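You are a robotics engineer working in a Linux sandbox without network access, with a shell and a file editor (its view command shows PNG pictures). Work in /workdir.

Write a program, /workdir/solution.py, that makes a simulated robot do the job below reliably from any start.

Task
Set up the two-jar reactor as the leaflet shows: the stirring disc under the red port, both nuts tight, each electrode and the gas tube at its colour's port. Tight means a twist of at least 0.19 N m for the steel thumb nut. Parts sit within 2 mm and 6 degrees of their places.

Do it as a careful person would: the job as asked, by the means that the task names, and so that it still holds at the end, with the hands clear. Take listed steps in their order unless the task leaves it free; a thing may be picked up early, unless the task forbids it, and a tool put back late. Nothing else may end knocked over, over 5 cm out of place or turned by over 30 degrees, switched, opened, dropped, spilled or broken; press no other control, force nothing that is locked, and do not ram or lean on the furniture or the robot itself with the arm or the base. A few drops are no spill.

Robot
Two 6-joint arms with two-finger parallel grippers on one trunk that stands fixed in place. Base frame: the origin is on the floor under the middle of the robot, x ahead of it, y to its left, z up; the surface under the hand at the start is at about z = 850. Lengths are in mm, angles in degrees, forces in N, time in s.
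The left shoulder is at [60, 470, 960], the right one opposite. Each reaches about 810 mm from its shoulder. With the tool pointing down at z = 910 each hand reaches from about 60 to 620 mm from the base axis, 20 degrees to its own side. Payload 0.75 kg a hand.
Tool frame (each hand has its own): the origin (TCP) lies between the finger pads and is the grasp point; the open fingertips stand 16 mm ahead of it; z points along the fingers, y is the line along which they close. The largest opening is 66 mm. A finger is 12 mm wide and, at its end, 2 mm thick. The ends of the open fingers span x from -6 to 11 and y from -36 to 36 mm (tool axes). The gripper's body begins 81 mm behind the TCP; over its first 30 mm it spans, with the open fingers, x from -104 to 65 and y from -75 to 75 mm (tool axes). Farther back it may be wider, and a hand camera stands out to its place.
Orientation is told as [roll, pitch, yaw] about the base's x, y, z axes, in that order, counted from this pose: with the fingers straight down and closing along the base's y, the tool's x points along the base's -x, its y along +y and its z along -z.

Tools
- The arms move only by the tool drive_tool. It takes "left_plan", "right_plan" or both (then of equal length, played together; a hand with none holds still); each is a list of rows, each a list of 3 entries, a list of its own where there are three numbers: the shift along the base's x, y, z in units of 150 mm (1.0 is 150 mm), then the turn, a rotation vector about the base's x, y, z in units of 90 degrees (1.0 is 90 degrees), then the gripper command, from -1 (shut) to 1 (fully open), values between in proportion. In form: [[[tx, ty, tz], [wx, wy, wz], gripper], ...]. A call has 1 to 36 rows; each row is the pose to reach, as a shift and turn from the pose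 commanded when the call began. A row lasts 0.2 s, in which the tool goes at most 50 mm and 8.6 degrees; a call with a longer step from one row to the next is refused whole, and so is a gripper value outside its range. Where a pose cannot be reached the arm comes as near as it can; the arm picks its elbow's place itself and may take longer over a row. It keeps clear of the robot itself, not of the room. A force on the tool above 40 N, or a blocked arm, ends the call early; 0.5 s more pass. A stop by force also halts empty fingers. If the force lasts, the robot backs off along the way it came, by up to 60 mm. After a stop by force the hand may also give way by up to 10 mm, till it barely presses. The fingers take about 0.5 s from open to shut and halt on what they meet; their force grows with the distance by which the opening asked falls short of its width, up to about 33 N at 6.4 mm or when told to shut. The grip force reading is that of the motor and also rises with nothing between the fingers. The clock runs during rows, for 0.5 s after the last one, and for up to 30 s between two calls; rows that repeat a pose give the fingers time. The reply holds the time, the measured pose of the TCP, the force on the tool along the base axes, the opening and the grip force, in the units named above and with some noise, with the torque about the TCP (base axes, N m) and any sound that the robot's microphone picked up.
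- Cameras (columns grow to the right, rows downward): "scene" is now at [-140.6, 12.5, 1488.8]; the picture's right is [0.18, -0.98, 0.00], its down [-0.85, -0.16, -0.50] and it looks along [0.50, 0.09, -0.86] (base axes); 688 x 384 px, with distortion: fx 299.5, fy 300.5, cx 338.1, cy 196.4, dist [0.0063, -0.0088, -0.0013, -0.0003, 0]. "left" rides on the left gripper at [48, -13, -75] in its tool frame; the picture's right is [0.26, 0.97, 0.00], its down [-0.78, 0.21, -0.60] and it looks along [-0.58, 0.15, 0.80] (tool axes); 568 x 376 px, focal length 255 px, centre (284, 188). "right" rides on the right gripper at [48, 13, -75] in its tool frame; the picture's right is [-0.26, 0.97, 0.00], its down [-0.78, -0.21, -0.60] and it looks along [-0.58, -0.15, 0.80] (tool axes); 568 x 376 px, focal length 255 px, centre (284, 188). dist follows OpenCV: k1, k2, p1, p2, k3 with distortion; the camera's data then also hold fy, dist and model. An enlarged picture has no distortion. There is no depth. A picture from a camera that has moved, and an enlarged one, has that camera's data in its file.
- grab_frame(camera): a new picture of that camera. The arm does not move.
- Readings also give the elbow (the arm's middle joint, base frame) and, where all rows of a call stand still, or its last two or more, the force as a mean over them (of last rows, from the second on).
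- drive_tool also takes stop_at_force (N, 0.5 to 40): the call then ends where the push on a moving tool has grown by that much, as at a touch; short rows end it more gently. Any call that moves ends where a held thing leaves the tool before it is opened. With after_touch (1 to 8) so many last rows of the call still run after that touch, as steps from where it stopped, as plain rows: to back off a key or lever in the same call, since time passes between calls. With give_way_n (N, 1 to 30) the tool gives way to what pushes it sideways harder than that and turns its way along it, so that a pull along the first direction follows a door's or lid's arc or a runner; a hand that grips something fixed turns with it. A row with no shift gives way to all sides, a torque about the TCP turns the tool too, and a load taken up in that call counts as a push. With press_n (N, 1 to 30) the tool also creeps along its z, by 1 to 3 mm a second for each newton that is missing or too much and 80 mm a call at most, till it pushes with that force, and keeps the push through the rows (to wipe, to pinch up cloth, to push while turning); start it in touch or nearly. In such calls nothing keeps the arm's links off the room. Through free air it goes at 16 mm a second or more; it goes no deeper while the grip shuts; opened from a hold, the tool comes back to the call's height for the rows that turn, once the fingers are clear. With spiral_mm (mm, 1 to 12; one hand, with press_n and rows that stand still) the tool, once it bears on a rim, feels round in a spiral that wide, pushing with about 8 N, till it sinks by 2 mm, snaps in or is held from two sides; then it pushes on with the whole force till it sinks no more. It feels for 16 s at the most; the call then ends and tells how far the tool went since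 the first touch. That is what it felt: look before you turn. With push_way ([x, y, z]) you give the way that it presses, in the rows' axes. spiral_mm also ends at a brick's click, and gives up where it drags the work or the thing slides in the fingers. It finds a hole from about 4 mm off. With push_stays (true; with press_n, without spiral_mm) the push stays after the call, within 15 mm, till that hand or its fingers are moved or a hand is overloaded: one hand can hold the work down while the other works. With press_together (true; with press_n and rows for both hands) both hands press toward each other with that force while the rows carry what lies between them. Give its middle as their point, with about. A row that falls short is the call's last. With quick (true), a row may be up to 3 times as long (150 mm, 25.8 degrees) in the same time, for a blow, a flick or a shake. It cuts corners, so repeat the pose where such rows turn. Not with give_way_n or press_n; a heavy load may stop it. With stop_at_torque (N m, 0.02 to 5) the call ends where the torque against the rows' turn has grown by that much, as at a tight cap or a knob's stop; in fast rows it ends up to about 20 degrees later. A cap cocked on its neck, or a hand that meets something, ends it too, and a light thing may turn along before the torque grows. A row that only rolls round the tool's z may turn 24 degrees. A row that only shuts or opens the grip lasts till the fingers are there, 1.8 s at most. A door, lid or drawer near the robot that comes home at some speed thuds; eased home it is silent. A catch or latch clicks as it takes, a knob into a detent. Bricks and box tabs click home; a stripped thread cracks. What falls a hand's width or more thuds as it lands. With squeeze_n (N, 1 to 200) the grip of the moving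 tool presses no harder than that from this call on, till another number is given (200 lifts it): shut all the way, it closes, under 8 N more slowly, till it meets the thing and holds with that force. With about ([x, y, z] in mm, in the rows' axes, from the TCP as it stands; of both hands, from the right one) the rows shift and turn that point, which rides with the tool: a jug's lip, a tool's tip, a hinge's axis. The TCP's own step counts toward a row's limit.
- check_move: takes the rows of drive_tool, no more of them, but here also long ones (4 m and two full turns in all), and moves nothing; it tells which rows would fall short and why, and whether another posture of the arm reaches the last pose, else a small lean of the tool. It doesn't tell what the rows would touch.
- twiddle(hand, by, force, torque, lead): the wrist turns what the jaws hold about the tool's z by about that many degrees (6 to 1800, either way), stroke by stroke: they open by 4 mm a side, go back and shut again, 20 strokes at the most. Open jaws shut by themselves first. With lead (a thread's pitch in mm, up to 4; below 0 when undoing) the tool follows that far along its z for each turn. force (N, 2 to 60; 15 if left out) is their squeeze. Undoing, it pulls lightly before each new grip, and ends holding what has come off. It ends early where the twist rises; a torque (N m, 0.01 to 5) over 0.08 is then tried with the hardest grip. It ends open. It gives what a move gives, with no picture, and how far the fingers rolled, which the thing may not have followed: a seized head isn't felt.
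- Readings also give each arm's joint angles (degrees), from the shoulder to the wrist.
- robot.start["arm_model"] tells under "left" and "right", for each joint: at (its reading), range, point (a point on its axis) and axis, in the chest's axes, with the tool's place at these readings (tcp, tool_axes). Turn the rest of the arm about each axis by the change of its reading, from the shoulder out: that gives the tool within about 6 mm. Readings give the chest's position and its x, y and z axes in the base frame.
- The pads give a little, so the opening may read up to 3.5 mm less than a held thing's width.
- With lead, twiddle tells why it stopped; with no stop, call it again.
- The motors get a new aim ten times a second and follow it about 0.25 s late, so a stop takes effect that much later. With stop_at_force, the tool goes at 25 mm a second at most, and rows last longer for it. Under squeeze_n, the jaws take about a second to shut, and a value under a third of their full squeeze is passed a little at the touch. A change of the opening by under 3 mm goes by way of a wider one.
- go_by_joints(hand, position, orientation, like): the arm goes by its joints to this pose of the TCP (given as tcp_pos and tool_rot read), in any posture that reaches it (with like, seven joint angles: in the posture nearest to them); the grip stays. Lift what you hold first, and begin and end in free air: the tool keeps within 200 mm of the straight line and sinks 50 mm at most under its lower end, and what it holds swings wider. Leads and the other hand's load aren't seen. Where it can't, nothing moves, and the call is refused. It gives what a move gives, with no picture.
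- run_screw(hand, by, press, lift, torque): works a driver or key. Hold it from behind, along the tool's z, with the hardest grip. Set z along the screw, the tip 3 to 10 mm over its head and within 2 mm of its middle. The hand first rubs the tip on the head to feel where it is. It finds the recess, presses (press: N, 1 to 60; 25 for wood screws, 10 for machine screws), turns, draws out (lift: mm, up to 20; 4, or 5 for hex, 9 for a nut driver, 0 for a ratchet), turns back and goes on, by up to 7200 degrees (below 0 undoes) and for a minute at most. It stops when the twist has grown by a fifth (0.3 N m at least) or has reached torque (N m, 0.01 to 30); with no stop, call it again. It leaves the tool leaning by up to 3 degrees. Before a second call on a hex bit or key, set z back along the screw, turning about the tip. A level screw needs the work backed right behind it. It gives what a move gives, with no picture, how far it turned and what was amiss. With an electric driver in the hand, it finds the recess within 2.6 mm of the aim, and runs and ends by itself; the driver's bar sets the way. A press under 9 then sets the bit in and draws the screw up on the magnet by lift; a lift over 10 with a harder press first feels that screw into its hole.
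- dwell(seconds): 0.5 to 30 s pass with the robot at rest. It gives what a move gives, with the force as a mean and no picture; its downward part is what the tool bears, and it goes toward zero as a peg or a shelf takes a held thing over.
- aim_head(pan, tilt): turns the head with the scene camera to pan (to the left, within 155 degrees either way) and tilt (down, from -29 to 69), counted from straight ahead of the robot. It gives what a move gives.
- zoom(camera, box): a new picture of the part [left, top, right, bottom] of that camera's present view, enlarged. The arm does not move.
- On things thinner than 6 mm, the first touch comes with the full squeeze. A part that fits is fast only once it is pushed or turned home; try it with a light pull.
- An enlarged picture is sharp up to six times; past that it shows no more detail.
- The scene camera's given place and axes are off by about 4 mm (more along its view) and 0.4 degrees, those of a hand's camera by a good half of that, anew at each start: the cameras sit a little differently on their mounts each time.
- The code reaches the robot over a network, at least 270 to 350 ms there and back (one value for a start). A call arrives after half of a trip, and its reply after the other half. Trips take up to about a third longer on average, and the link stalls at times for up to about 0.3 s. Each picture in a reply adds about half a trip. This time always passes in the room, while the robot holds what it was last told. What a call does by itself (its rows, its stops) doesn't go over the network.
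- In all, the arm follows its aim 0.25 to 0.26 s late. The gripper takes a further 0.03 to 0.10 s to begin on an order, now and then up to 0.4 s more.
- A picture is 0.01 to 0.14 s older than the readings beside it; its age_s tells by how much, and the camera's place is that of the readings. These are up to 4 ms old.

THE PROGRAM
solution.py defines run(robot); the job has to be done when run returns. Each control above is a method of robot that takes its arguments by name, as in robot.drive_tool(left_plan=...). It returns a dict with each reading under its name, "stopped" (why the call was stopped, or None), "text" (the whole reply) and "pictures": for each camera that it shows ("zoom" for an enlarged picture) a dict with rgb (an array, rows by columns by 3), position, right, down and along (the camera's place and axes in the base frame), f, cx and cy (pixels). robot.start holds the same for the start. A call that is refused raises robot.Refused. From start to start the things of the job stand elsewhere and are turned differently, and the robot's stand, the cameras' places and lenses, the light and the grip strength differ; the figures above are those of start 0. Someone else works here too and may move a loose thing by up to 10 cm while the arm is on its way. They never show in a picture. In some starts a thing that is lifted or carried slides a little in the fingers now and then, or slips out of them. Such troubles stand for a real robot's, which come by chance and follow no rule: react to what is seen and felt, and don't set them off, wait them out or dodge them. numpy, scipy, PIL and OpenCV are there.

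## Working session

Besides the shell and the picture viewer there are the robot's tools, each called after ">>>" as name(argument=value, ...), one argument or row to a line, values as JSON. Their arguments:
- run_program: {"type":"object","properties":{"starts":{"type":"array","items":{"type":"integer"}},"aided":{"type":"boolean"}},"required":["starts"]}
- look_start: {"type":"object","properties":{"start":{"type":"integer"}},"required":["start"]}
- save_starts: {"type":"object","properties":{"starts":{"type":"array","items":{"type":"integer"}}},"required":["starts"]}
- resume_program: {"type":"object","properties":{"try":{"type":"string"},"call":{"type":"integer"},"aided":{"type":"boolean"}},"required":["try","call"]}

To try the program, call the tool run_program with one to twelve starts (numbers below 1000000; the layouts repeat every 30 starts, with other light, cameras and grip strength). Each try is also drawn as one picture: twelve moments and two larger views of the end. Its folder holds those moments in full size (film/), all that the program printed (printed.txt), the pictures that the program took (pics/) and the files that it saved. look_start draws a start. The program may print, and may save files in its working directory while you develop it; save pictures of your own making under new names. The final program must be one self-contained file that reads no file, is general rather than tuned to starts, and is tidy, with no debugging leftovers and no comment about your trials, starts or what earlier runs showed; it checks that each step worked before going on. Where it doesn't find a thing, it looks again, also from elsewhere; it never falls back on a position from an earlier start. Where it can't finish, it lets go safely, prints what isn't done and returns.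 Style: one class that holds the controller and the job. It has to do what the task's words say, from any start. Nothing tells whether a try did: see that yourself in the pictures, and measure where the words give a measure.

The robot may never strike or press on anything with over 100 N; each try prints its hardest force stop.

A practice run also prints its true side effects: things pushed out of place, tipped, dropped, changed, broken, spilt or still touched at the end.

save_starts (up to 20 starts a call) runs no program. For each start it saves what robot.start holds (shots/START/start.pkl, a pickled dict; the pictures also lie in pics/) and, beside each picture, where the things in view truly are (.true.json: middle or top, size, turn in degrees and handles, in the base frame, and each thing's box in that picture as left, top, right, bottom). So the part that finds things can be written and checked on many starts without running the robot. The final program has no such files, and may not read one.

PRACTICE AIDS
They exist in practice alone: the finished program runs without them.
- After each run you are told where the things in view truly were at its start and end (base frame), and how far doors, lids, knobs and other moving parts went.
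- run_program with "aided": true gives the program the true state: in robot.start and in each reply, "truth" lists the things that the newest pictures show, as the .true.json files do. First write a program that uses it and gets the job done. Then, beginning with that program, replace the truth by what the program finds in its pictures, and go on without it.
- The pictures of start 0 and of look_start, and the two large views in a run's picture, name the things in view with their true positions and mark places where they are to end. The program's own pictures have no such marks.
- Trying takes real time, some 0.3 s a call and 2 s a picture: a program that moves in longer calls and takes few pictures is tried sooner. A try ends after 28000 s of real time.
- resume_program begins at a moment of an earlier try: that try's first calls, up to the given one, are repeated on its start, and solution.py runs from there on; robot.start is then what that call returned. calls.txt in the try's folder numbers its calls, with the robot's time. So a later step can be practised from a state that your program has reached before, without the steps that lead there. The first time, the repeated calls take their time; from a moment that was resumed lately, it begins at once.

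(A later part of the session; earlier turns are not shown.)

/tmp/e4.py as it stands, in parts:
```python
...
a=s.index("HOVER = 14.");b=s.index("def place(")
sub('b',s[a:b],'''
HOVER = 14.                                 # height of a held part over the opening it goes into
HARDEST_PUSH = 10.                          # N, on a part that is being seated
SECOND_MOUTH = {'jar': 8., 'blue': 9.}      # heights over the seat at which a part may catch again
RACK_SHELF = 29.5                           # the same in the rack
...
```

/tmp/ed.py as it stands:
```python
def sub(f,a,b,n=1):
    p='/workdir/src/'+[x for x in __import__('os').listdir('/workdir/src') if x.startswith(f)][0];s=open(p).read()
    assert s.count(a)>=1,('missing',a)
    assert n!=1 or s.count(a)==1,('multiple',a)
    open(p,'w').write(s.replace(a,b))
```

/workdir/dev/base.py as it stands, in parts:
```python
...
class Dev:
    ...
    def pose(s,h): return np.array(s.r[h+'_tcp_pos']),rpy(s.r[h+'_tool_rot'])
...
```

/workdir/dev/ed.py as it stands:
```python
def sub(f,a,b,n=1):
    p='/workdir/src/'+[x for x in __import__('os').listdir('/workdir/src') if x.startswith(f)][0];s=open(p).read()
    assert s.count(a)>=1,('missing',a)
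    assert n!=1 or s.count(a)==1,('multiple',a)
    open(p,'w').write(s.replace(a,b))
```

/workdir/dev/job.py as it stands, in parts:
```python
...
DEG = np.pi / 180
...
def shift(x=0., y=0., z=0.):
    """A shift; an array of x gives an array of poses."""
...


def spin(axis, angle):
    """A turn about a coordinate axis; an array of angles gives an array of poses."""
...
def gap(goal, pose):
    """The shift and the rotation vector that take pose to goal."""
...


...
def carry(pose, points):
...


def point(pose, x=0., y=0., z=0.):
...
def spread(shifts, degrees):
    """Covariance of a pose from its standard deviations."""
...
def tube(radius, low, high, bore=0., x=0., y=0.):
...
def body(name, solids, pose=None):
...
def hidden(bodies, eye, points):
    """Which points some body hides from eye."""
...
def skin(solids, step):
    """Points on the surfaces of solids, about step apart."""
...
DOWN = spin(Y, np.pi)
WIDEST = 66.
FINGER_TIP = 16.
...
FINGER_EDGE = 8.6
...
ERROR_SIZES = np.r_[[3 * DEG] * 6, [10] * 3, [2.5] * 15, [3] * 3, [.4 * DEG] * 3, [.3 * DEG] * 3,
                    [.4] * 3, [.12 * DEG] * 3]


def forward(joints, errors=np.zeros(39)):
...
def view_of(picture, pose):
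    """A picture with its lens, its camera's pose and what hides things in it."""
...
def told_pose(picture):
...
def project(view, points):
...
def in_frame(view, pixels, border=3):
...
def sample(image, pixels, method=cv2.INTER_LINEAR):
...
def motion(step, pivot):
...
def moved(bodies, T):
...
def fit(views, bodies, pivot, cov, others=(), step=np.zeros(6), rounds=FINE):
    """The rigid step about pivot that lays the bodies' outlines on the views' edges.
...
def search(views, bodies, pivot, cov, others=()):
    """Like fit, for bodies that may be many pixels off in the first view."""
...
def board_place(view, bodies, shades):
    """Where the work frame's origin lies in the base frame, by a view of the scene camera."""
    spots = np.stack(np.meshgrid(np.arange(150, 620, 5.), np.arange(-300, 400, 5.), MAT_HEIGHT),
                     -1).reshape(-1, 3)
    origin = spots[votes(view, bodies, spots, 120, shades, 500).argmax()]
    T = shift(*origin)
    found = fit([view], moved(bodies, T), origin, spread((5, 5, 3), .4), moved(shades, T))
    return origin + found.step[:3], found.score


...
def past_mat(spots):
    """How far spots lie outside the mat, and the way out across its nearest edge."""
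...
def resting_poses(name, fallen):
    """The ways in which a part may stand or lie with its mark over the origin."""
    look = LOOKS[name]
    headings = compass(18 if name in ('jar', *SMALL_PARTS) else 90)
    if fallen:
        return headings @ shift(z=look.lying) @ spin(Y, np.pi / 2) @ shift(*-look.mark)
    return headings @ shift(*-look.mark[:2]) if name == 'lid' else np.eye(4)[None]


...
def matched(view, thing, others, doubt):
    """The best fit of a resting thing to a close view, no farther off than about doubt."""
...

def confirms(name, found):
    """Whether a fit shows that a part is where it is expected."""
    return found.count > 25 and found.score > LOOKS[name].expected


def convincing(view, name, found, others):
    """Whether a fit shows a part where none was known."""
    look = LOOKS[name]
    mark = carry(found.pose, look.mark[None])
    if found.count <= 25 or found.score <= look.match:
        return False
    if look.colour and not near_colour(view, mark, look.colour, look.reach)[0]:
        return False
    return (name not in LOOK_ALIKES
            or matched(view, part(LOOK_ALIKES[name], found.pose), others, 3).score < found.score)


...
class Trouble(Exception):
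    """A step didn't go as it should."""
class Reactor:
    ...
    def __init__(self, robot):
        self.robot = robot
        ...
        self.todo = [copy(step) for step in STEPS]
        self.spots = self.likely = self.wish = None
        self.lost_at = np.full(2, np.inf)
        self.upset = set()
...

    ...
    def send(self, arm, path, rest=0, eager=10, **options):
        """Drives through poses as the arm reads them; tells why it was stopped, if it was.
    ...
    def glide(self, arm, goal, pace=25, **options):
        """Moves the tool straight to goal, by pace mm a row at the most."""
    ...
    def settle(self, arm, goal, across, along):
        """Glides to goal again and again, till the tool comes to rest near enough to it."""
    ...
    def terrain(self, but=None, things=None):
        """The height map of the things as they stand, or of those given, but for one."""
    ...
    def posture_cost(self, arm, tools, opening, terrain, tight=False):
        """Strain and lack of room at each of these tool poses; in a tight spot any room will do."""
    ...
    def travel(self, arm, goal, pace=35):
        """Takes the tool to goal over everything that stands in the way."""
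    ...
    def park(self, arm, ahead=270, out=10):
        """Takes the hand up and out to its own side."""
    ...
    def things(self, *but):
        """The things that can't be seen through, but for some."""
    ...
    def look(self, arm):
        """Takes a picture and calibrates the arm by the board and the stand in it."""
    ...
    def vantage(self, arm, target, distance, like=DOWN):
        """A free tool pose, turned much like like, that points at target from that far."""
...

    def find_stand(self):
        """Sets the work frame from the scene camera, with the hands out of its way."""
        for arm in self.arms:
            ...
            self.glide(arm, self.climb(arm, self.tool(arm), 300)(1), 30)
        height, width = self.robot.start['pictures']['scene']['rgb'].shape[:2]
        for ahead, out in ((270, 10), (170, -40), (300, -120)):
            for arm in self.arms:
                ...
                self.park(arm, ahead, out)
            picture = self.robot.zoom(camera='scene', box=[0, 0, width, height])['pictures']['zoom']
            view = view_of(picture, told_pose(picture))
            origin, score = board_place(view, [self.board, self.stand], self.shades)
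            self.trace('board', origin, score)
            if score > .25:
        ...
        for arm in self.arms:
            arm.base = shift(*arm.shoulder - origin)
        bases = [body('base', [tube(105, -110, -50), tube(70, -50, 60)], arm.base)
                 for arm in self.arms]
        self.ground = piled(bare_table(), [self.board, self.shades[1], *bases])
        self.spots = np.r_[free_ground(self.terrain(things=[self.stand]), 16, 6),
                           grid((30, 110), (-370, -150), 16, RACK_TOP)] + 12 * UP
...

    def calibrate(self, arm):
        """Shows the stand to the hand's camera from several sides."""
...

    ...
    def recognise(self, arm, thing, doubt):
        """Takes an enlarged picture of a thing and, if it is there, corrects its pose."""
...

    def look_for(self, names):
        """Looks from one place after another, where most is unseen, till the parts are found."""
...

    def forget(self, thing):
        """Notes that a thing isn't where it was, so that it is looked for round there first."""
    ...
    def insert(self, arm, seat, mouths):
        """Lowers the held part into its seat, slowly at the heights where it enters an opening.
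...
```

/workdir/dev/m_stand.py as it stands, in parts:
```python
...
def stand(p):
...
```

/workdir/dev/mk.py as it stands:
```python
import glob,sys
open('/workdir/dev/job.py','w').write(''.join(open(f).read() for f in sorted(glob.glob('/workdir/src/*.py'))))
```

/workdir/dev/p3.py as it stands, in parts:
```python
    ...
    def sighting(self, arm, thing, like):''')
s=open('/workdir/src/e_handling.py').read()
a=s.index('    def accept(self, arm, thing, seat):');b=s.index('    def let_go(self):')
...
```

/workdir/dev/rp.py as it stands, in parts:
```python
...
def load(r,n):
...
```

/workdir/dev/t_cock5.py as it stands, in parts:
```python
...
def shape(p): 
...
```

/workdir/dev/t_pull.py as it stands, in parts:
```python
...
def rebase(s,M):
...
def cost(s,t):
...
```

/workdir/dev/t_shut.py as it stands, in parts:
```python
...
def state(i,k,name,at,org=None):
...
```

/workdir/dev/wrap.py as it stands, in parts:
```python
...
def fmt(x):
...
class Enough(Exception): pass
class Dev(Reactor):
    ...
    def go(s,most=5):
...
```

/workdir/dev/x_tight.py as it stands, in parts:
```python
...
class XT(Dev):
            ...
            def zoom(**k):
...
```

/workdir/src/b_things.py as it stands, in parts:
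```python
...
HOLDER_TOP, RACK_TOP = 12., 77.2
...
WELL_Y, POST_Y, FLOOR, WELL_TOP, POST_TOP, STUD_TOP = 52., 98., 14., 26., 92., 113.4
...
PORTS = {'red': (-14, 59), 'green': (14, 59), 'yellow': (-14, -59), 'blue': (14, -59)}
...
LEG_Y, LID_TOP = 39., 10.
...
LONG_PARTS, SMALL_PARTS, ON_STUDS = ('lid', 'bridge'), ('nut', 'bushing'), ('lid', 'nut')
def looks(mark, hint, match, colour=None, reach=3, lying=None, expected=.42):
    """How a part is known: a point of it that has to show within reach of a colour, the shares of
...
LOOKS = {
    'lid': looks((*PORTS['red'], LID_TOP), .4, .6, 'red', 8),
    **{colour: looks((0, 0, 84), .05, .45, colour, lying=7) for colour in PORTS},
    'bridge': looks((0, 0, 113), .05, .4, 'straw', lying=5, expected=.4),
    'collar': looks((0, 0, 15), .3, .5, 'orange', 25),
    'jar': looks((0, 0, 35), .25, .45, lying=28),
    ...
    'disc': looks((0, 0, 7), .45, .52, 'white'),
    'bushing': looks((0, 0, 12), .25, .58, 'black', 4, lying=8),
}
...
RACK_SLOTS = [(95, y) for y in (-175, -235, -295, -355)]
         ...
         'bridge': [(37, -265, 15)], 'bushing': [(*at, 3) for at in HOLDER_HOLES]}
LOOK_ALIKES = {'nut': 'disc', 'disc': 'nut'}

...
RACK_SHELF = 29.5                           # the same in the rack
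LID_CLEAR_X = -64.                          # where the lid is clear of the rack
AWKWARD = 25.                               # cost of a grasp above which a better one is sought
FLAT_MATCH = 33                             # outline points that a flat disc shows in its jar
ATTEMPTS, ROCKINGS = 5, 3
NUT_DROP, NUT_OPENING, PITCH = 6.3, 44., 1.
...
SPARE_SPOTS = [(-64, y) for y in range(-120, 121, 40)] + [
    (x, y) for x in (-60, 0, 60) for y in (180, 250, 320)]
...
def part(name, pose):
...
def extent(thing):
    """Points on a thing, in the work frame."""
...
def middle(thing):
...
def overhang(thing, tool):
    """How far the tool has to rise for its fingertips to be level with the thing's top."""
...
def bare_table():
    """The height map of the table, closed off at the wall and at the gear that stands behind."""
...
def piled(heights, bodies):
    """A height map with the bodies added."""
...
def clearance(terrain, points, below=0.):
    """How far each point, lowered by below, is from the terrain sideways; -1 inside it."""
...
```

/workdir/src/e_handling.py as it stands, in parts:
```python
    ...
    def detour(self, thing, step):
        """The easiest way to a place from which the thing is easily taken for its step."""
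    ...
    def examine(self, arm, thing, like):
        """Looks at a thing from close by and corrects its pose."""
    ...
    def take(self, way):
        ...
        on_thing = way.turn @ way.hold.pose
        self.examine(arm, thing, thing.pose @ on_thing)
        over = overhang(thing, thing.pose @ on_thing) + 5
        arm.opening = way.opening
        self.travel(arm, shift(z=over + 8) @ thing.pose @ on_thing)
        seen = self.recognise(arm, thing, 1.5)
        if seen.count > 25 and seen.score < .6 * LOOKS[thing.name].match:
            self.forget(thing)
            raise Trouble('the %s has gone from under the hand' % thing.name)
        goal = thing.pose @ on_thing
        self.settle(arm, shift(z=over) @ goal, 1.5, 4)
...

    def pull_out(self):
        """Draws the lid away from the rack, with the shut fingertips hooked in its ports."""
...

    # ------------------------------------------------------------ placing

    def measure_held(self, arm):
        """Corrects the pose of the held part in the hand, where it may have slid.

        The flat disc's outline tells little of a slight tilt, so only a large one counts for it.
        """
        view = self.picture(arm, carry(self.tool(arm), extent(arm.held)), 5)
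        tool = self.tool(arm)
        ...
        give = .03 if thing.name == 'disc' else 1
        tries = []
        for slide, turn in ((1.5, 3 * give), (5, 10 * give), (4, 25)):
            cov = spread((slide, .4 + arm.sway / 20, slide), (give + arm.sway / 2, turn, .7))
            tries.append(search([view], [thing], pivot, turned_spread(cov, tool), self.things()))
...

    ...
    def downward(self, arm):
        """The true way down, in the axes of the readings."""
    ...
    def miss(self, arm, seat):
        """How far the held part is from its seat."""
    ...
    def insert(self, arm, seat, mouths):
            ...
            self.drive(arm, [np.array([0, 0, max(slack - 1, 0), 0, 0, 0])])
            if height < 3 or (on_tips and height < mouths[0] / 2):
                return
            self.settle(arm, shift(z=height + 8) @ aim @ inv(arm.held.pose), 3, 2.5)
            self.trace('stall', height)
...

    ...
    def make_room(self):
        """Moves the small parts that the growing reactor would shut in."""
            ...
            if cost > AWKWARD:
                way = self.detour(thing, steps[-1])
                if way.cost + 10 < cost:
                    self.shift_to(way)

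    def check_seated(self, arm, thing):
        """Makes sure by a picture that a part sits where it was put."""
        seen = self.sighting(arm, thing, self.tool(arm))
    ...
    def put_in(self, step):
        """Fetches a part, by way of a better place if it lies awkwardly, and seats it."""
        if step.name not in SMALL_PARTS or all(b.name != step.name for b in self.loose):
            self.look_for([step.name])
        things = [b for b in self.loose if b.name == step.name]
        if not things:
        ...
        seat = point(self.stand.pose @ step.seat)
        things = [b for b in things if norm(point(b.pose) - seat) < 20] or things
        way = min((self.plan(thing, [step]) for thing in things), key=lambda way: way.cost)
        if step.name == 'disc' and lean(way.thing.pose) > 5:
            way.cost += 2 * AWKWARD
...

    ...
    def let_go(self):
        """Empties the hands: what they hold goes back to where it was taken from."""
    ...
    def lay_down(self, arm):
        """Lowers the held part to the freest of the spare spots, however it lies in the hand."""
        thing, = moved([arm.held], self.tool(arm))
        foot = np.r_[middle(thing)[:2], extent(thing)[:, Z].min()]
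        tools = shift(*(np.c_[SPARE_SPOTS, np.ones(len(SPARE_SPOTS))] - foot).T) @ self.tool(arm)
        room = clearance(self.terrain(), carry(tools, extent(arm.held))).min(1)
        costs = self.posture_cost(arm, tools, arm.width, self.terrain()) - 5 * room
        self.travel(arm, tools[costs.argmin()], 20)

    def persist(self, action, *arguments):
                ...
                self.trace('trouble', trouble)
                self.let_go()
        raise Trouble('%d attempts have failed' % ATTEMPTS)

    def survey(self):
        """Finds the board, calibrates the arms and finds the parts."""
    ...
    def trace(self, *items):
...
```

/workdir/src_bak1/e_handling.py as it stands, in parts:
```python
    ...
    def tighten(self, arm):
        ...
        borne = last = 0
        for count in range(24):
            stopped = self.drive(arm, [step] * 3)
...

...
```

```bash
cd /workdir/dev; cat sim.py; cat > t_pull2.py <<'E'
from t_pull import *
for i,name,at in ((13,'nut',(76,-124)),(22,'bushing',(136.3,-183)),(10,'bushing',(153,-178)),(10,'bushing',(136,-299)),(15,'bushing',(144,-196))):
    row=[]
    for d in (0,30):
        s,t=state(i,0,name,at);rebase(s,motion([0,0,0,0,0,-d/520],np.array([20,300,0.])));row.append(cost(s,t))
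    s,t=state(i,0,name,at);s.loose=[b for b in s.loose if b is t or norm(b.pose[:2,3]-t.pose[:2,3])>60];row.append('one away '+cost(s,t))
    s,t=state(i,0,name,at);s.loose=[b for b in s.loose if b is t or b.name=='bridge'];row.append('all away '+cost(s,t))
    print(i,name,at,fmt(s.arms[0].shoulder-s.arms[0].base[:3,3]),row,flush=True)
for T in (shift(0,20),shift(0,35),shift(-20,0),shift(-35,0),motion([0,0,0,0,0,-30/170],np.array([0,70,0.]))):
    s,t=state(13,0,'nut',(76,-124));s.stand.pose=T;print(fmt(T),cost(s,t))
E
time python3 t_pull2.py
```

```text
"""A crude kinematic stand-in for the robot with perfect vision: exercises the code paths and the planner."""
from wrap import *
import traceback
from lay import layout,stand
def perfect(*a,**k): return Record(step=np.zeros(6),cov=spread(.3,.1),score=.9,count=200)
job.search=job.fit=perfect;job.FRICTION_LAG=np.zeros(6)
job.matched=lambda view,thing,others,doubt:Record(**vars(perfect()),pose=thing.pose)
job.convincing=lambda *a:True
class Refused(Exception): pass
class Rob:
    Refused=Refused
    def __init__(s,i,owner): s.start=pickle.load(open(f'/workdir/shots/{i}/start.pkl','rb'));s.o=owner;s.n=0;s.t=0;s.pics=0
    def reply(s,stopped=None):
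        r=dict(s.start);r['stopped']=stopped;s.n+=1
        for a in s.o.arms:
            r[a.name+'_tcp_pos']=a.true[:3,3]+a.shoulder;r[a.name+'_tool_rot']=Rotation.from_matrix(a.true[:3,:3]@DOWN[:3,:3].T).as_euler('xyz',degrees=True);r[a.name+'_grip_width']=a.w
            r[a.name+'_wrist_torque']=-a.true[:3,2]*(.4 if s.o.turns>6 else 0)
        return r
    def drive_tool(s,**k):
        stopped=None
        for a in s.o.arms:
            if a.name+'_plan' in k:
                R=k[a.name+'_plan'];assert 1<=len(R)<=36;prev=a.true;s.t+=.9+.2*len(R)
                for t,w,g in R:
                    T=nudged(a.true,np.r_[np.array(t)*150,np.array(w)*90*DEG]);d=gap(T,prev);prev=T
                    if not(norm(d[:3])<=50 and (norm(d[3:])<=8.6*DEG or (norm(d[3:])<24*DEG and norm(d[:3])<1e-6))): raise Refused('step %s'%fmt(d))
                    q=inverse(T)
                    if (q<JOINT_RANGE[0]-.09).any() or (q>JOINT_RANGE[1]+.02).any(): s.o.note_once('range %s'%np.round(q/DEG))
                    if s.o.travelling:
                        P=hand_points(a.w)[0]
                        if a.held: P=np.r_[P,carry(a.held.pose,skin(a.held.solids,8))]
                        c=clearance(s.o.terrain(),carry(a.base@T,P))
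                        if c.min()<0: s.o.note_once('touch at %s pt %s -> %s from %s to %s in %s'%(fmt(a.base@T),fmt(P[c.argmin()]),fmt(carry(a.base@T,P)[c.argmin()]),fmt(a.base@a.true),fmt(s.o.goal),'/'.join(f.name for f in traceback.extract_stack()[-9:-4])))
                if a.held:
                    low=(a.base@T@a.held.pose)[2,3]
                    if s.o.floor is not None and low<s.o.floor: T=shift(z=s.o.floor-low)@T
                a.true=T;a.w=max((g+1)*33,s.o.wmin)
                if 'stop_at_torque' in k:
                    s.o.turns+=abs(Rotation.from_rotvec(np.array(R[1][1])*90*DEG).magnitude())*(len(R)-1)/6.283
                    if s.o.turns>6: stopped='torque'
        return s.reply(stopped)
    def go_by_joints(s,hand,position,orientation,like): return s.reply()
class Sim(Reactor):
    show=()
    def __init__(s,i):
        s.floor=None;s.wmin=0;s.turns=0;s.travelling=False;s.noted=-9;s.i=i
        super().__init__(Rob(i%20,s));s.org,L=pickle.load(open('/workdir/dev/db.pkl','rb'))[i];s.loose=[part(*x) for x in L]
        for arm in s.arms: arm.base=shift(*arm.shoulder-s.org);arm.true=arm.read=shift(270,10*arm.side,210)@DOWN;arm.parked=True;arm.w=66
        bases=[body('base',[tube(105,-110,-50),tube(70,-50,60)],arm.base) for arm in s.arms]
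        s.ground=piled(bare_table(),[s.board,s.shades[1],*bases]);s.unknown=[]
        s.spots=free_ground(s.terrain(things=[s.stand]),16,6)+12*UP;s.likely=np.ones(len(s.spots));s.wish=s.likely.copy()
    def survey(s): pass
    def look_for(s,*a): pass
    def let_go(s): raise KeyboardInterrupt
    def note_once(s,m):
        if s.robot.n>s.noted+3: print('   !',s.robot.n,s.todo[0].name if s.todo else '',m)
        s.noted=s.robot.n
    def travel(s,*a):
        s.travelling=True;s.goal=a[1];super().travel(*a);s.travelling=False
    def picture(s,arm,*a): s.robot.pics+=1;return s.aimed(arm,view_of(s.robot.start['pictures'][arm.name],None))
    def take(s,way): s.wmin=GRIPS[way.thing.name].width-1;s.floor=None;super().take(way)
    def pull_out(s): s.wmin=0;super().pull_out()
    def screw_on(s,nut): s.wmin=25;s.turns=0;super().screw_on(nut);s.turns=0
    def look(s,arm): return s.picture(arm)
    def insert(s,arm,seat,m): s.floor=seat[2,3];super().insert(arm,seat,m);s.floor=None
    def trace(s,*a):
        if a[0]=='plan': s.plans.append('%s:%s%d%s/%d'%(a[1][:3],a[2][0],a[3],'s%d'%a[7] if a[7] else '',a[4]))
        if a[0]=='screw' and a[2]>1: s.plans.append('screw%d'%a[2])
        if a[0]=='pull': s.plans.append('pull%d'%min(a[3],999))
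        if a[0] in s.show: print(s.robot.n,*[fmt(x) for x in a if not hasattr(x,'rgb')])
if __name__=='__main__':
    for i in sys.argv[1:]:
        t=time.process_time();s=Sim(int(i));s.plans=[];print('==',i,s.org[:2]);
        try: s.work()
        except KeyboardInterrupt: pass
        print(' '.join(s.plans),'| calls',s.robot.n,'pics',s.robot.pics,'t %d cpu %d'%(s.robot.t,time.process_time()-t),flush=True)
13 nut (76, -124) [435.0 10.0 856.0] ["187 ('left', 50, -4)", "66 ('left', 50, 0)", "one away 187 ('left', 50, -4)", "all away 187 ('left', 50, -4)"]
22 bushing (136.3, -183) [435.0 60.0 856.0] ['inf ', "24 ('right', 25, 8)", 'one away inf ', "all away 189 ('right', -5, 24)"]
10 bushing (153, -178) [435.0 60.0 856.0] ["181 ('right', 40, 4)", "17 ('right', 35, 8)", "one away 181 ('right', 40, 4)", "all away 64 ('right', 30, 0)"]
10 bushing (136, -299) [435.0 60.0 856.0] ["49 ('right', 10, -12)", "4 ('right', 0, 0)", "one away 35 ('right', -5, 8)", "all away 26 ('right', -10, 20)"]
15 bushing (144, -196) [435.0 -40.0 856.0] ["47 ('right', 40, 12)", "6 ('right', 30, 0)", "one away 27 ('right', 0, 0)", "all away 16 ('right', 0, 0)"]
[0.0 20.0 0.0 0.0 0.0 0.0] inf 
[0.0 35.0 0.0 0.0 0.0 0.0] 185 ('right', -10, -16)
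[-20.0 0.0 0.0 0.0 0.0 0.0] 71 ('left', 55, -4)
[-35.0 0.0 0.0 0.0 0.0 0.0] 40 ('left', 55, 0)
[-12.3 1.1 0.0 0.0 0.0 -10.1] 57 ('left', 50, 12)
real	1m2.629s
user	1m3.410s
sys	0m0.360s
```

```bash
cd /workdir/dev; cat > e2.py <<'E'
from ed import sub
# ---- recognition
sub('b',"""    'bushing': looks((0, 0, 12), .25, .58, 'black', 4, lying=8),""","""    'bushing': looks((0, 0, 12), .25, .62, 'black', 4, lying=8, expected=.55),""")
sub('b',"""LOOK_ALIKES = {'nut': 'disc', 'disc': 'nut'}""","""LOOK_ALIKES = {'nut': ('disc', 'bushing'), 'disc': ('nut',)}""")
sub('c','''def confirms(name, found):''','''def dark_share(view, thing, others):
    """How much of a thing's face shows dark and colourless in the view."""
    points = carry(thing.pose, skin(thing.solids, 1.2))
    pixels = project(view, points)
    shown = ~hidden([thing, *others, *view.covers], view.pose[:3, 3], points) & in_frame(view, pixels)
    colours = sample(view.rgb, pixels[None])[0]
    dark = (colours.max(1) < 130) & (np.ptp(colours, axis=1) < 35)
    return (dark & shown).sum() / max(shown.sum(), 1)


def confirms(name, found):''')
sub('c','''    return (name not in LOOK_ALIKES
            or matched(view, part(LOOK_ALIKES[name], found.pose), others, 3).score < found.score)''','''    if look.colour == 'black' and found.score + dark_share(view, part(name, found.pose), others) < 1.4:
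        return False
    return all(matched(view, part(other, found.pose), others, 3).score < found.score
               for other in LOOK_ALIKES.get(name, ()))''')
# ---- the board's place
sub('c','''    """Where the work frame's origin lies in the base frame, by a view of the scene camera."""''','''    """The pose of the work frame in the base frame, by a view of the scene camera."""''')
sub('c','''    return origin + found.step[:3], found.score''','''    return motion(found.step, origin) @ T, found.score''')
sub('d','''        self.spots = self.likely = self.wish = None
''','''        self.overhead = self.spots = self.likely = self.wish = None
        self.board_drawn = False
''')
sub('d','''    def find_stand(self):
        """Sets the work frame from the scene camera, with the hands out of its way."""''','''    def overview(self):
        """A view of the scene camera, with its pose in the base frame."""
        height, width = self.robot.start['pictures']['scene']['rgb'].shape[:2]
        picture = self.robot.zoom(camera='scene', box=[0, 0, width, height])['pictures']['zoom']
        return view_of(picture, told_pose(picture))

    def map_ground(self):
        bases = [body('base', [tube(105, -110, -50), tube(70, -50, 60)], arm.base)
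                 for arm in self.arms]
        self.ground = piled(bare_table(), [self.board, self.shades[1], *bases])
        self.mapped = None, None

    def find_stand(self):
        """Sets the work frame from the scene camera, with the hands out of its way."""''')
sub('d','''        height, width = self.robot.start['pictures']['scene']['rgb'].shape[:2]
        for ahead''','''        for ahead''')
sub('d','''            picture = self.robot.zoom(camera='scene', box=[0, 0, width, height])['pictures']['zoom']
            view = view_of(picture, told_pose(picture))
            origin, score = board_place(view, [self.board, self.stand], self.shades)
            self.trace('board', origin, score)''','''            view = self.overview()
            frame, score = board_place(view, [self.board, self.stand], self.shades)
            self.trace('board', frame, score)''')
sub('d','''            arm.base = shift(*arm.shoulder - origin)
        bases = [body('base', [tube(105, -110, -50), tube(70, -50, 60)], arm.base)
                 for arm in self.arms]
        self.ground = piled(bare_table(), [self.board, self.shades[1], *bases])
''','''            arm.base = shift(*arm.shoulder - point(frame))
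        self.overhead = inv(frame) @ view.pose
        self.map_ground()
''')
sub('d','''    def calibrate(self, arm):''','''    def follow_board(self):
        """Moves the work frame along with the board, if the scene camera shows that it has slid."""
        for arm in self.arms:
            self.park(arm)
        view, origin = self.overview(), np.zeros(3)
        view.pose = self.overhead
        cov, others = spread((15, 10, .1), (.02, .02, 3)), self.things(self.board)
        still = fit([view], [self.board], origin, cov / 400, others)
        found = search([view], [self.board], origin, cov, others)
        self.trace('slid', view, moved([self.board], motion(found.step, origin)), still, found)
        if found.score > max(1.2 * still.score, .25):
            back = inv(motion(found.step, origin))
            self.overhead = back @ self.overhead
            for thing in [self.shades[1]] + [b for b in self.loose if past_mat(middle(b))[0] > 0]:
                thing.pose = back @ thing.pose
            for arm in self.arms:
                arm.base = back @ arm.base
                arm.cov = arm.cov + np.diag(SLIDE_ERRORS ** 2)
            self.map_ground()

    def calibrate(self, arm):''')
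sub('a','''                    [.4] * 3, [.12 * DEG] * 3]
''','''                    [.4] * 3, [.12 * DEG] * 3]
SLIDE_ERRORS = np.r_[[0] * 6, 2.5, 2.5, 1, [0] * 18, [.15 * DEG] * 2, .4 * DEG, [0] * 9]
''')
sub('d','''    def look_for(self, names):''','''    def look_for(self, names, most=24):''')
sub('d','''        for count in range(24):''','''        for count in range(most):''')
# ---- taking
sub('e','''        self.examine(arm, thing, thing.pose @ on_thing)
        over = overhang(thing, thing.pose @ on_thing) + 5
        arm.opening = way.opening
        self.travel(arm, shift(z=over + 8) @ thing.pose @ on_thing)
        seen = self.recognise(arm, thing, 1.5)
        if seen.count > 25 and seen.score < .6 * LOOKS[thing.name].match:
            self.forget(thing)
            raise Trouble('the %s has gone from under the hand' % thing.name)
''','''        for _ in range(2):
            self.examine(arm, thing, thing.pose @ on_thing)
            over = overhang(thing, thing.pose @ on_thing) + 5
            arm.opening = way.opening
            self.travel(arm, shift(z=over + 8) @ thing.pose @ on_thing)
            seen = self.recognise(arm, thing, 1.5)
            if seen.count <= 25 or seen.score > .6 * LOOKS[thing.name].match:
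                break
''')
s=open('/workdir/src/e_handling.py').read()
old=s[s.index('    def pull_out(self):'):s.index('    # ------------------------------------------------------------ placing')]
sub('e',old,'''    def hook(self, spots, tilts, pull, terrain):
        """The arm and the pose in which its shut fingertips best reach one of the spots to pull."""
        yaws, tilts = (a.ravel() * DEG for a in np.meshgrid(range(-80, 81, 10), tilts))
        turns = spin(Z, yaws) @ spin(Y, -tilts) @ DOWN @ shift(1 - FINGER_EDGE, 0, -FINGER_TIP)
        options = []
        for arm in self.arms:
            for tools in shift(*np.transpose(spots))[:, None] @ turns:
                costs = (self.posture_cost(arm, tools, 0, terrain) + 5 * (abs(yaws) + tilts)
                         + self.posture_cost(arm, shift(-pull) @ tools, 0, terrain))
                options.append(Record(arm=arm, tool=tools[costs.argmin()], cost=costs.min()))
        return min(options, key=lambda option: option.cost)

    def drag(self, arm, tool, pull, pressing=False):
        """Sets the shut fingertips down and pulls toward the robot; tells how far they went."""
        arm.opening = 0
        self.travel(arm, shift(z=12) @ tool)
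        self.settle(arm, shift(z=2) @ tool, 1, 2)
        options = dict(press_n=4, push_way=self.downward(arm)) if pressing else {}
        self.send(arm, [arm.read] * 5, **options)
        tool = self.tool(arm)
        stopped = self.glide(arm, shift(-pull) @ tool, 3, rest=2, **options)
        drawn = gap(tool, self.tool(arm))[X]
        self.trace('dragged', gap(self.tool(arm), tool), arm.force, stopped)
        if not stopped:
            self.glide(arm, shift(pull - drawn) @ self.tool(arm), 8)
        self.glide(arm, shift(z=20) @ self.tool(arm), 8)
        return drawn

    def pull_out(self):
        """Draws the lid away from the rack, end by end, with the fingertips hooked in a port.

        An end that overhangs the mat would tip under them, so they go behind its edge instead.
        """
        for lid in [b for b in self.loose if b.name == 'lid' and b.pose[Z, 3] < 10] * 5:
            ahead, end = np.copysign(1, lid.pose[X, :2])
            spot = np.array([-ahead, end, 1]) * [*PORTS['green'], LID_TOP]
            pull = min(point(lid.pose, *spot)[X] + 16 - LID_CLEAR_X, 45)
            if pull < 8:
                return
            play, tilts = 0, range(25, 46, 5)
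            if past_mat(point(lid.pose, *spot))[0] > -6:
                spot, play, tilts = (36 * ahead, 92 * end, 0), 6, range(0, 31, 10)
            way = self.hook([point(lid.pose, *spot)], tilts, pull + play, self.terrain(lid))
            self.trace('pull', way.arm.name, way.tool, way.cost, pull)
            if way.cost == np.inf:
                if clearance(self.terrain(things=[self.board]), extent(lid), -20).min() < 0:
                    raise Trouble('the lid lies under the rack')
                return
            tool = shift(*-point(lid.pose, *spot)) @ way.tool
            self.examine(way.arm, lid, tool)
            drawn = self.drag(way.arm, shift(*point(lid.pose, *spot)) @ tool, pull + play, not play)
            swing = np.sign(lid.pose[Y, Y]) * (drawn - play) / (spot[Y] + LID_PIVOT * end)
            pivot = point(lid.pose, y=-LID_PIVOT * end)
            lid.pose = motion([0, 0, 0, 0, 0, swing], pivot) @ lid.pose
            self.examine(way.arm, lid, tool)

    def draw_board(self):
        """Draws the rack's end of the board a little nearer, away from what lies close by it."""
        between = (np.array(RACK_SLOTS[1:]) + RACK_SLOTS[:-1]) / 2
        way = self.hook([(x + 26, y, RACK_TOP - 17) for x, y in between], (0, 5, 10, 15), 0,
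                        self.terrain())
        self.trace('pull', way.arm.name, way.tool, way.cost, BOARD_PULL)
        self.board_drawn = True
        if way.cost < np.inf:
            way.arm.opening = WIDEST
            self.travel(way.arm, self.vantage(way.arm, point(way.tool), 90, way.tool))
            self.look(way.arm)
            self.drag(way.arm, way.tool, BOARD_PULL)
            self.follow_board()

''')
sub('b',"""LID_CLEAR_X = -64.                          # where the lid is clear of the rack
""","""LID_CLEAR_X = -64.                          # where the lid is clear of the rack
LID_PIVOT = 85.                             # pulled by one end, it turns that far from its middle
BOARD_PULL = 45.                            # the hand's way that draws the board some 30 mm
""")
# ---- in the hand
sub('e','''        The flat disc's outline tells little of a slight tilt, so only a large one counts for it.
        """''','''        The flat disc's outline tells little of a slight tilt, so only a large one counts for it.
        A bushing's short head may also be wedged askew between the pads.
        """''')
sub('e','''        tries = []
        for slide, turn in ((1.5, 3 * give), (5, 10 * give), (4, 25)):
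            cov = spread((slide, .4 + arm.sway / 20, slide), (give + arm.sway / 2, turn, .7))''','''        askew = max(arm.sway, 16 * (thing.name == 'bushing'))
        tries = []
        for slide, turn, sway in ((1.5, 3 * give, arm.sway), (5, 10 * give, askew), (4, 25, askew)):
            cov = spread((slide, .4 + sway / 20, slide), (give + sway / 2, turn, .7))''')
sub('e','''            if height < 3 or (on_tips and height < mouths[0] / 2):
                return
''','''            if arm.held.name == 'bushing' and height < mouths[0] / 2:
                self.measure_held(arm)
                height = self.miss(arm, seat)[Z]
                self.trace('again', self.miss(arm, seat), on_tips)
            if height < 3 or (on_tips and height < mouths[0] / 2):
                return
''')
sub('e','''                way = self.detour(thing, steps[-1])
''','''                way = self.detour(thing, steps[-1])
                by_rack = thing.pose[X, 3] > 50 and thing.pose[Y, 3] < -100
                if min(cost, way.cost) > 2 * AWKWARD and by_rack and not self.board_drawn:
                    self.draw_board()
                    return self.make_room()
''')
sub('e','''        if step.name not in SMALL_PARTS or all(b.name != step.name for b in self.loose):
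            self.look_for([step.name])
''','''        at_hand = step.name in SMALL_PARTS and any(b.name == step.name for b in self.loose)
        self.look_for([step.name], 4 if at_hand else 24)
''')
sub('e','''        things = [b for b in things if norm(point(b.pose) - seat) < 20] or things
''','''        things = [b for b in things
                  if norm(point(b.pose) - seat) < 20 or b.pose[Z, 3] > POST_TOP] or things
''')
sub('e','''        """Lowers the held part to the freest of the spare spots, however it lies in the hand."""''','''        """Lowers the held part to a free spot far from the table's edge, however it is held."""''')
sub('e','''        tools = shift(*(np.c_[SPARE_SPOTS, np.ones(len(SPARE_SPOTS))] - foot).T) @ self.tool(arm)
''','''        spots = np.array([(x, y, 1) for x, y in SPARE_SPOTS if x >= 0])
        tools = shift(*(spots - foot).T) @ self.tool(arm)
''')
sub('e','''        self.travel(arm, tools[costs.argmin()], 20)
''','''        self.travel(arm, shift(z=10) @ tools[costs.argmin()], 20)
        self.look(arm)
        self.settle(arm, shift(z=-1) @ tools[costs.argmin()], 3, 1.2)
''')
sub('e','''                self.let_go()
        raise''','''                self.let_go()
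                with suppress(Trouble, self.robot.Refused):
                    self.follow_board()
        raise''')
E
python3 e2.py; python3 mk.py; python3 fin.py; python3 - <<'E'
import pickle,numpy as np
db=pickle.load(open('/workdir/dev/db.pkl','rb'))
for i,(o,L) in db.items(): print(i,[(np.round(p[:3,3]).tolist(),round(np.degrees(np.arctan2(p[1,0],p[0,0])))) for n,p in L if n=='lid'],end=' ')
E
```

```text
966 102     shown = ~hidden([thing, *others, *view.covers], view.pose[:3, 3], points) & in_frame(view, pixels)
985 103     if look.colour == 'black' and found.score + dark_share(view, part(name, found.pose), others) < 1.4:
used once ['__init__', 'run']
unused in tool {'self'}
unused in rough_joints {'self'}
unused in check_hold {'self'}
unused in climb {'self'}
unused in find_fingers {'self'}
2190 lines
1 [([-42.0, -265.0, 0.0], 0)] 10 [([-33.0, -322.0, 0.0], -169)] 13 [([-62.0, -254.0, 0.0], 3)] 16 [([-34.0, -339.0, -0.0], 0)] 19 [([-42.0, -265.0, 0.0], 0)] 2 [([-15.0, -303.0, 0.0], -180)] 4 [([-32.0, -328.0, 0.0], -172)] 6 [([-42.0, -265.0, 0.0], 0)] 0 [([-42.0, -266.0, 0.0], 0)] 5 [([-66.0, -263.0, 0.0], 0)] 11 [([-42.0, -265.0, 0.0], 0)] 12 [([-41.0, -265.0, 0.0], 0)] 14 [([-42.0, -266.0, 1.0], 0)] 15 [([-8.0, -245.0, -0.0], 1)] 17 [([-41.0, -265.0, 0.0], 0)] 18 [([-42.0, -265.0, 1.0], 0)] 3 [([-28.0, -298.0, 0.0], 165)] 7 [([-42.0, -264.0, 0.0], 0)] 8 [([-41.0, -264.0, 0.0], 0)] 9 [([-42.0, -265.0, 0.0], 0)] 22 [([-42.0, -265.0, 0.0], 0)] 25 [([-20.0, -353.0, 0.0], 9)] 27 [([-22.0, -355.0, 0.0], -171)] 
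```

```bash
cd /workdir/dev; cat > e3.py <<'E'
from ed import sub
sub('c','''    pixels = project(view, points)
    shown = ~hidden([thing, *others, *view.covers], view.pose[:3, 3], points) & in_frame(view, pixels)
''','''    pixels, eye = project(view, points), view.pose[:3, 3]
    shown = in_frame(view, pixels) & ~hidden([thing, *others, *view.covers], eye, points)
''')
sub('c','''    look = LOOKS[name]
    mark = carry(found.pose, look.mark[None])
''','''    look, thing = LOOKS[name], part(name, found.pose)
    mark = carry(found.pose, look.mark[None])
''')
sub('c','''dark_share(view, part(name, found.pose), others)''','''dark_share(view, thing, others)''')
s=open('sim.py').read()
s=s.replace("    def screw_on(s,nut)","""    def draw_board(s): s.wmin=0;super().draw_board()
    def follow_board(s):
        for arm in s.arms: s.park(arm)
        back=inv(motion([0,0,0,0,0,-28/520],np.array([20,300,0.])))
        for arm in s.arms: arm.base=back@arm.base
        for b in [s.shades[1]]+[b for b in s.loose if past_mat(middle(b))[0]>0]: b.pose=back@b.pose
        s.map_ground()
    def screw_on(s,nut)""").replace("s.plans.append('pull%d'%min(a[3],999))","s.plans.append('pull%d%s'%(min(a[3],999),fmt(a[2])))")
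open('sim.py','w').write(s)
E
python3 e3.py; python3 mk.py; python3 fin.py | head -3; (python3 sim.py 4 16 25 27 > o1.txt 2>&1 &  python3 sim.py 13 22 10 15 > o2.txt 2>&1; wait); cat o1.txt o2.txt
```

```text
used once ['__init__', 'run']
unused in tool {'self'}
unused in rough_joints {'self'}
== 4 [385.0  10.0]
A nut is tightened with 0.40 N m.
A nut is tightened with 0.40 N m.
All steps of the leaflet are done.
pull7[16.9 -412.2 18.3 -180.0 20.0 -120.0] pull3[-60.5 -267.9 27.7 180.0 25.0 170.0] nut:r5/15 bus:r15/1 jar:l20/2 jar:l0/0 dis:l0/0 col:l25/2 col:l0/0 lid:r20/3 nut:l-5/0 nut:r15/1 bus:l5/0 bus:l5/0 bus:r-40/38 gre:r-45/18 red:r-40/8 blu:r20/1 yel:r15/1 bri:r35/6 | calls 603 pics 163 t 1198 cpu 24
== 16 [385.0 110.0]
A nut is tightened with 0.40 N m.
A nut is tightened with 0.40 N m.
All steps of the leaflet are done.
pull2[-48.0 -279.8 27.5 180.0 25.0 180.0] pull0[9.4 -424.3 16.0 180.0 0.0 170.0] bus:l25s24/29 nut:l-30/5 jar:l0/0 jar:l0/0 dis:l0/0 col:l-5/0 col:l0/0 lid:r40/14 nut:l-5/0 nut:l15/1 screw3 bus:l0/0 bus:l5/0 bus:l5/0 gre:l-55/15 red:r-60/21 blu:r35/6 yel:r-40/8 bri:r-55/14 | calls 603 pics 163 t 1197 cpu 17
== 25 [335.0  10.0]
A nut is tightened with 0.40 N m.
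A nut is tightened with 0.40 N m.
All steps of the leaflet are done.
pull0[37.5 -438.2 16.0 180.0 0.0 180.0] pull3[-49.6 -293.6 27.7 180.0 25.0 170.0] pull0[-5.6 -441.1 16.0 180.0 0.0 180.0] nut:r-15/3 jar:l15/1 jar:l0/0 dis:l0/0 col:l15/1 col:l0/0 lid:r15/1 nut:l-5/0 nut:r10/0 bus:l10/0 bus:l-20/2 bus:r10/2 gre:r30/9 red:r30/6 blu:r10/0 yel:r10/0 bri:r30/4 | calls 591 pics 162 t 1142 cpu 14
== 27 [335.0  10.0]
A nut is tightened with 0.40 N m.
A nut is tightened with 0.40 N m.
All steps of the leaflet are done.
pull0[35.5 -440.2 16.0 180.0 0.0 180.0] pull3[-51.6 -295.6 27.7 180.0 25.0 170.0] pull0[-7.7 -443.7 16.0 180.0 0.0 180.0] nut:r-10/1 jar:l15/1 jar:l0/0 dis:l0/0 col:l15/1 col:l0/0 lid:r15/1 nut:l-5/0 nut:r10/0 bus:l0/0 bus:l10/0 bus:r-10/0 gre:r30/9 red:r30/6 blu:r10/0 yel:r10/0 bri:r30/4 | calls 591 pics 162 t 1148 cpu 15
== 13 [435.0  10.0]
A nut is tightened with 0.40 N m.
A nut is tightened with 0.40 N m.
All steps of the leaflet are done.
nut:l25/4 pull6[128.6 -325.0 76.2 180.0 0.0 180.0] nut:l50/67 jar:l25/3 jar:l-10/0 dis:l10/0 col:l25/3 col:l10/0 lid:r25/4 nut:l10/0 nut:r15/1 bus:l10/0 bus:l10/0 bus:r10/0 gre:r-50/24 red:r-45/11 blu:r20/2 yel:r20/1 bri:r-40/7 | calls 588 pics 156 t 1149 cpu 20
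== 22 [435.0  60.0]
A nut is tightened with 0.40 N m.
A nut is tightened with 0.40 N m.
All steps of the leaflet are done.
pull2[-55.9 -206.0 27.7 180.0 25.0 180.0] pull3[-60.0 -326.7 27.7 180.0 25.0 170.0] pull7[128.6 -325.0 76.2 180.0 0.0 180.0] bus:r25s12/29 nut:l-35/17 jar:l15/1 jar:l0/0 dis:l0/0 col:l15/1 col:l0/0 lid:r40/15 nut:l15/1 nut:r15/1 screw3 bus:l-5/0 bus:l0/0 bus:l20/1 gre:r30/9 gre:l30/4 red:r-60/17 blu:r30/4 yel:r30/4 bri:r-50/11 | calls 642 pics 170 t 1281 cpu 21
== 10 [435.0  60.0]
   ! 162 lid range [ 51.0  18.0  72.0 -26.0 121.0 -42.0]
A nut is tightened with 0.40 N m.
A nut is tightened with 0.40 N m.
All steps of the leaflet are done.
pull4[-35.5 -382.7 27.9 180.0 25.0 160.0] pull2[-66.0 -262.8 27.9 180.0 25.0 180.0] nut:l45/17 pull7[128.6 -325.0 76.2 180.0 0.0 180.0] jar:l15/1 jar:l0/0 dis:l0/0 col:l15/1 col:l0/0 lid:r-40/15 nut:l-5/0 nut:r15/1 screw3 bus:l-5/0 bus:r45/32 bus:r30/28 gre:r30/9 gre:l30/4 red:r-60/17 blu:r30/4 yel:r30/4 bri:r-50/11 | calls 623 pics 165 t 1235 cpu 27
== 15 [435.0 -40.0]
A nut is tightened with 0.40 N m.
A nut is tightened with 0.40 N m.
All steps of the leaflet are done.
pull4[-20.7 -304.7 27.1 180.0 25.0 150.0] pull2[-30.1 -181.2 27.5 180.0 25.0 180.0] nut:r-25s8/19 bus:r40s20/24 bus:r35s8/46 jar:l40/7 jar:l20/2 dis:l20/1 col:l40/7 col:l20/1 lid:r20/2 nut:l-25/3 screw1 nut:r15/1 bus:l25/2 bus:l20/1 bus:r5/0 gre:r-35/15 red:r-40/7 blu:r15/1 yel:r15/1 bri:r-35/5 | calls 616 pics 168 t 1228 cpu 22
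```

```bash
cd /workdir; cat > solution.py <<'E'
import sys; sys.path.insert(0,'/workdir/dev')
from wrap import *
class D(Dev):
    def do_step(s): raise Enough()
def run(robot): D(robot).go(2)
E
```

```text
(no output)
```

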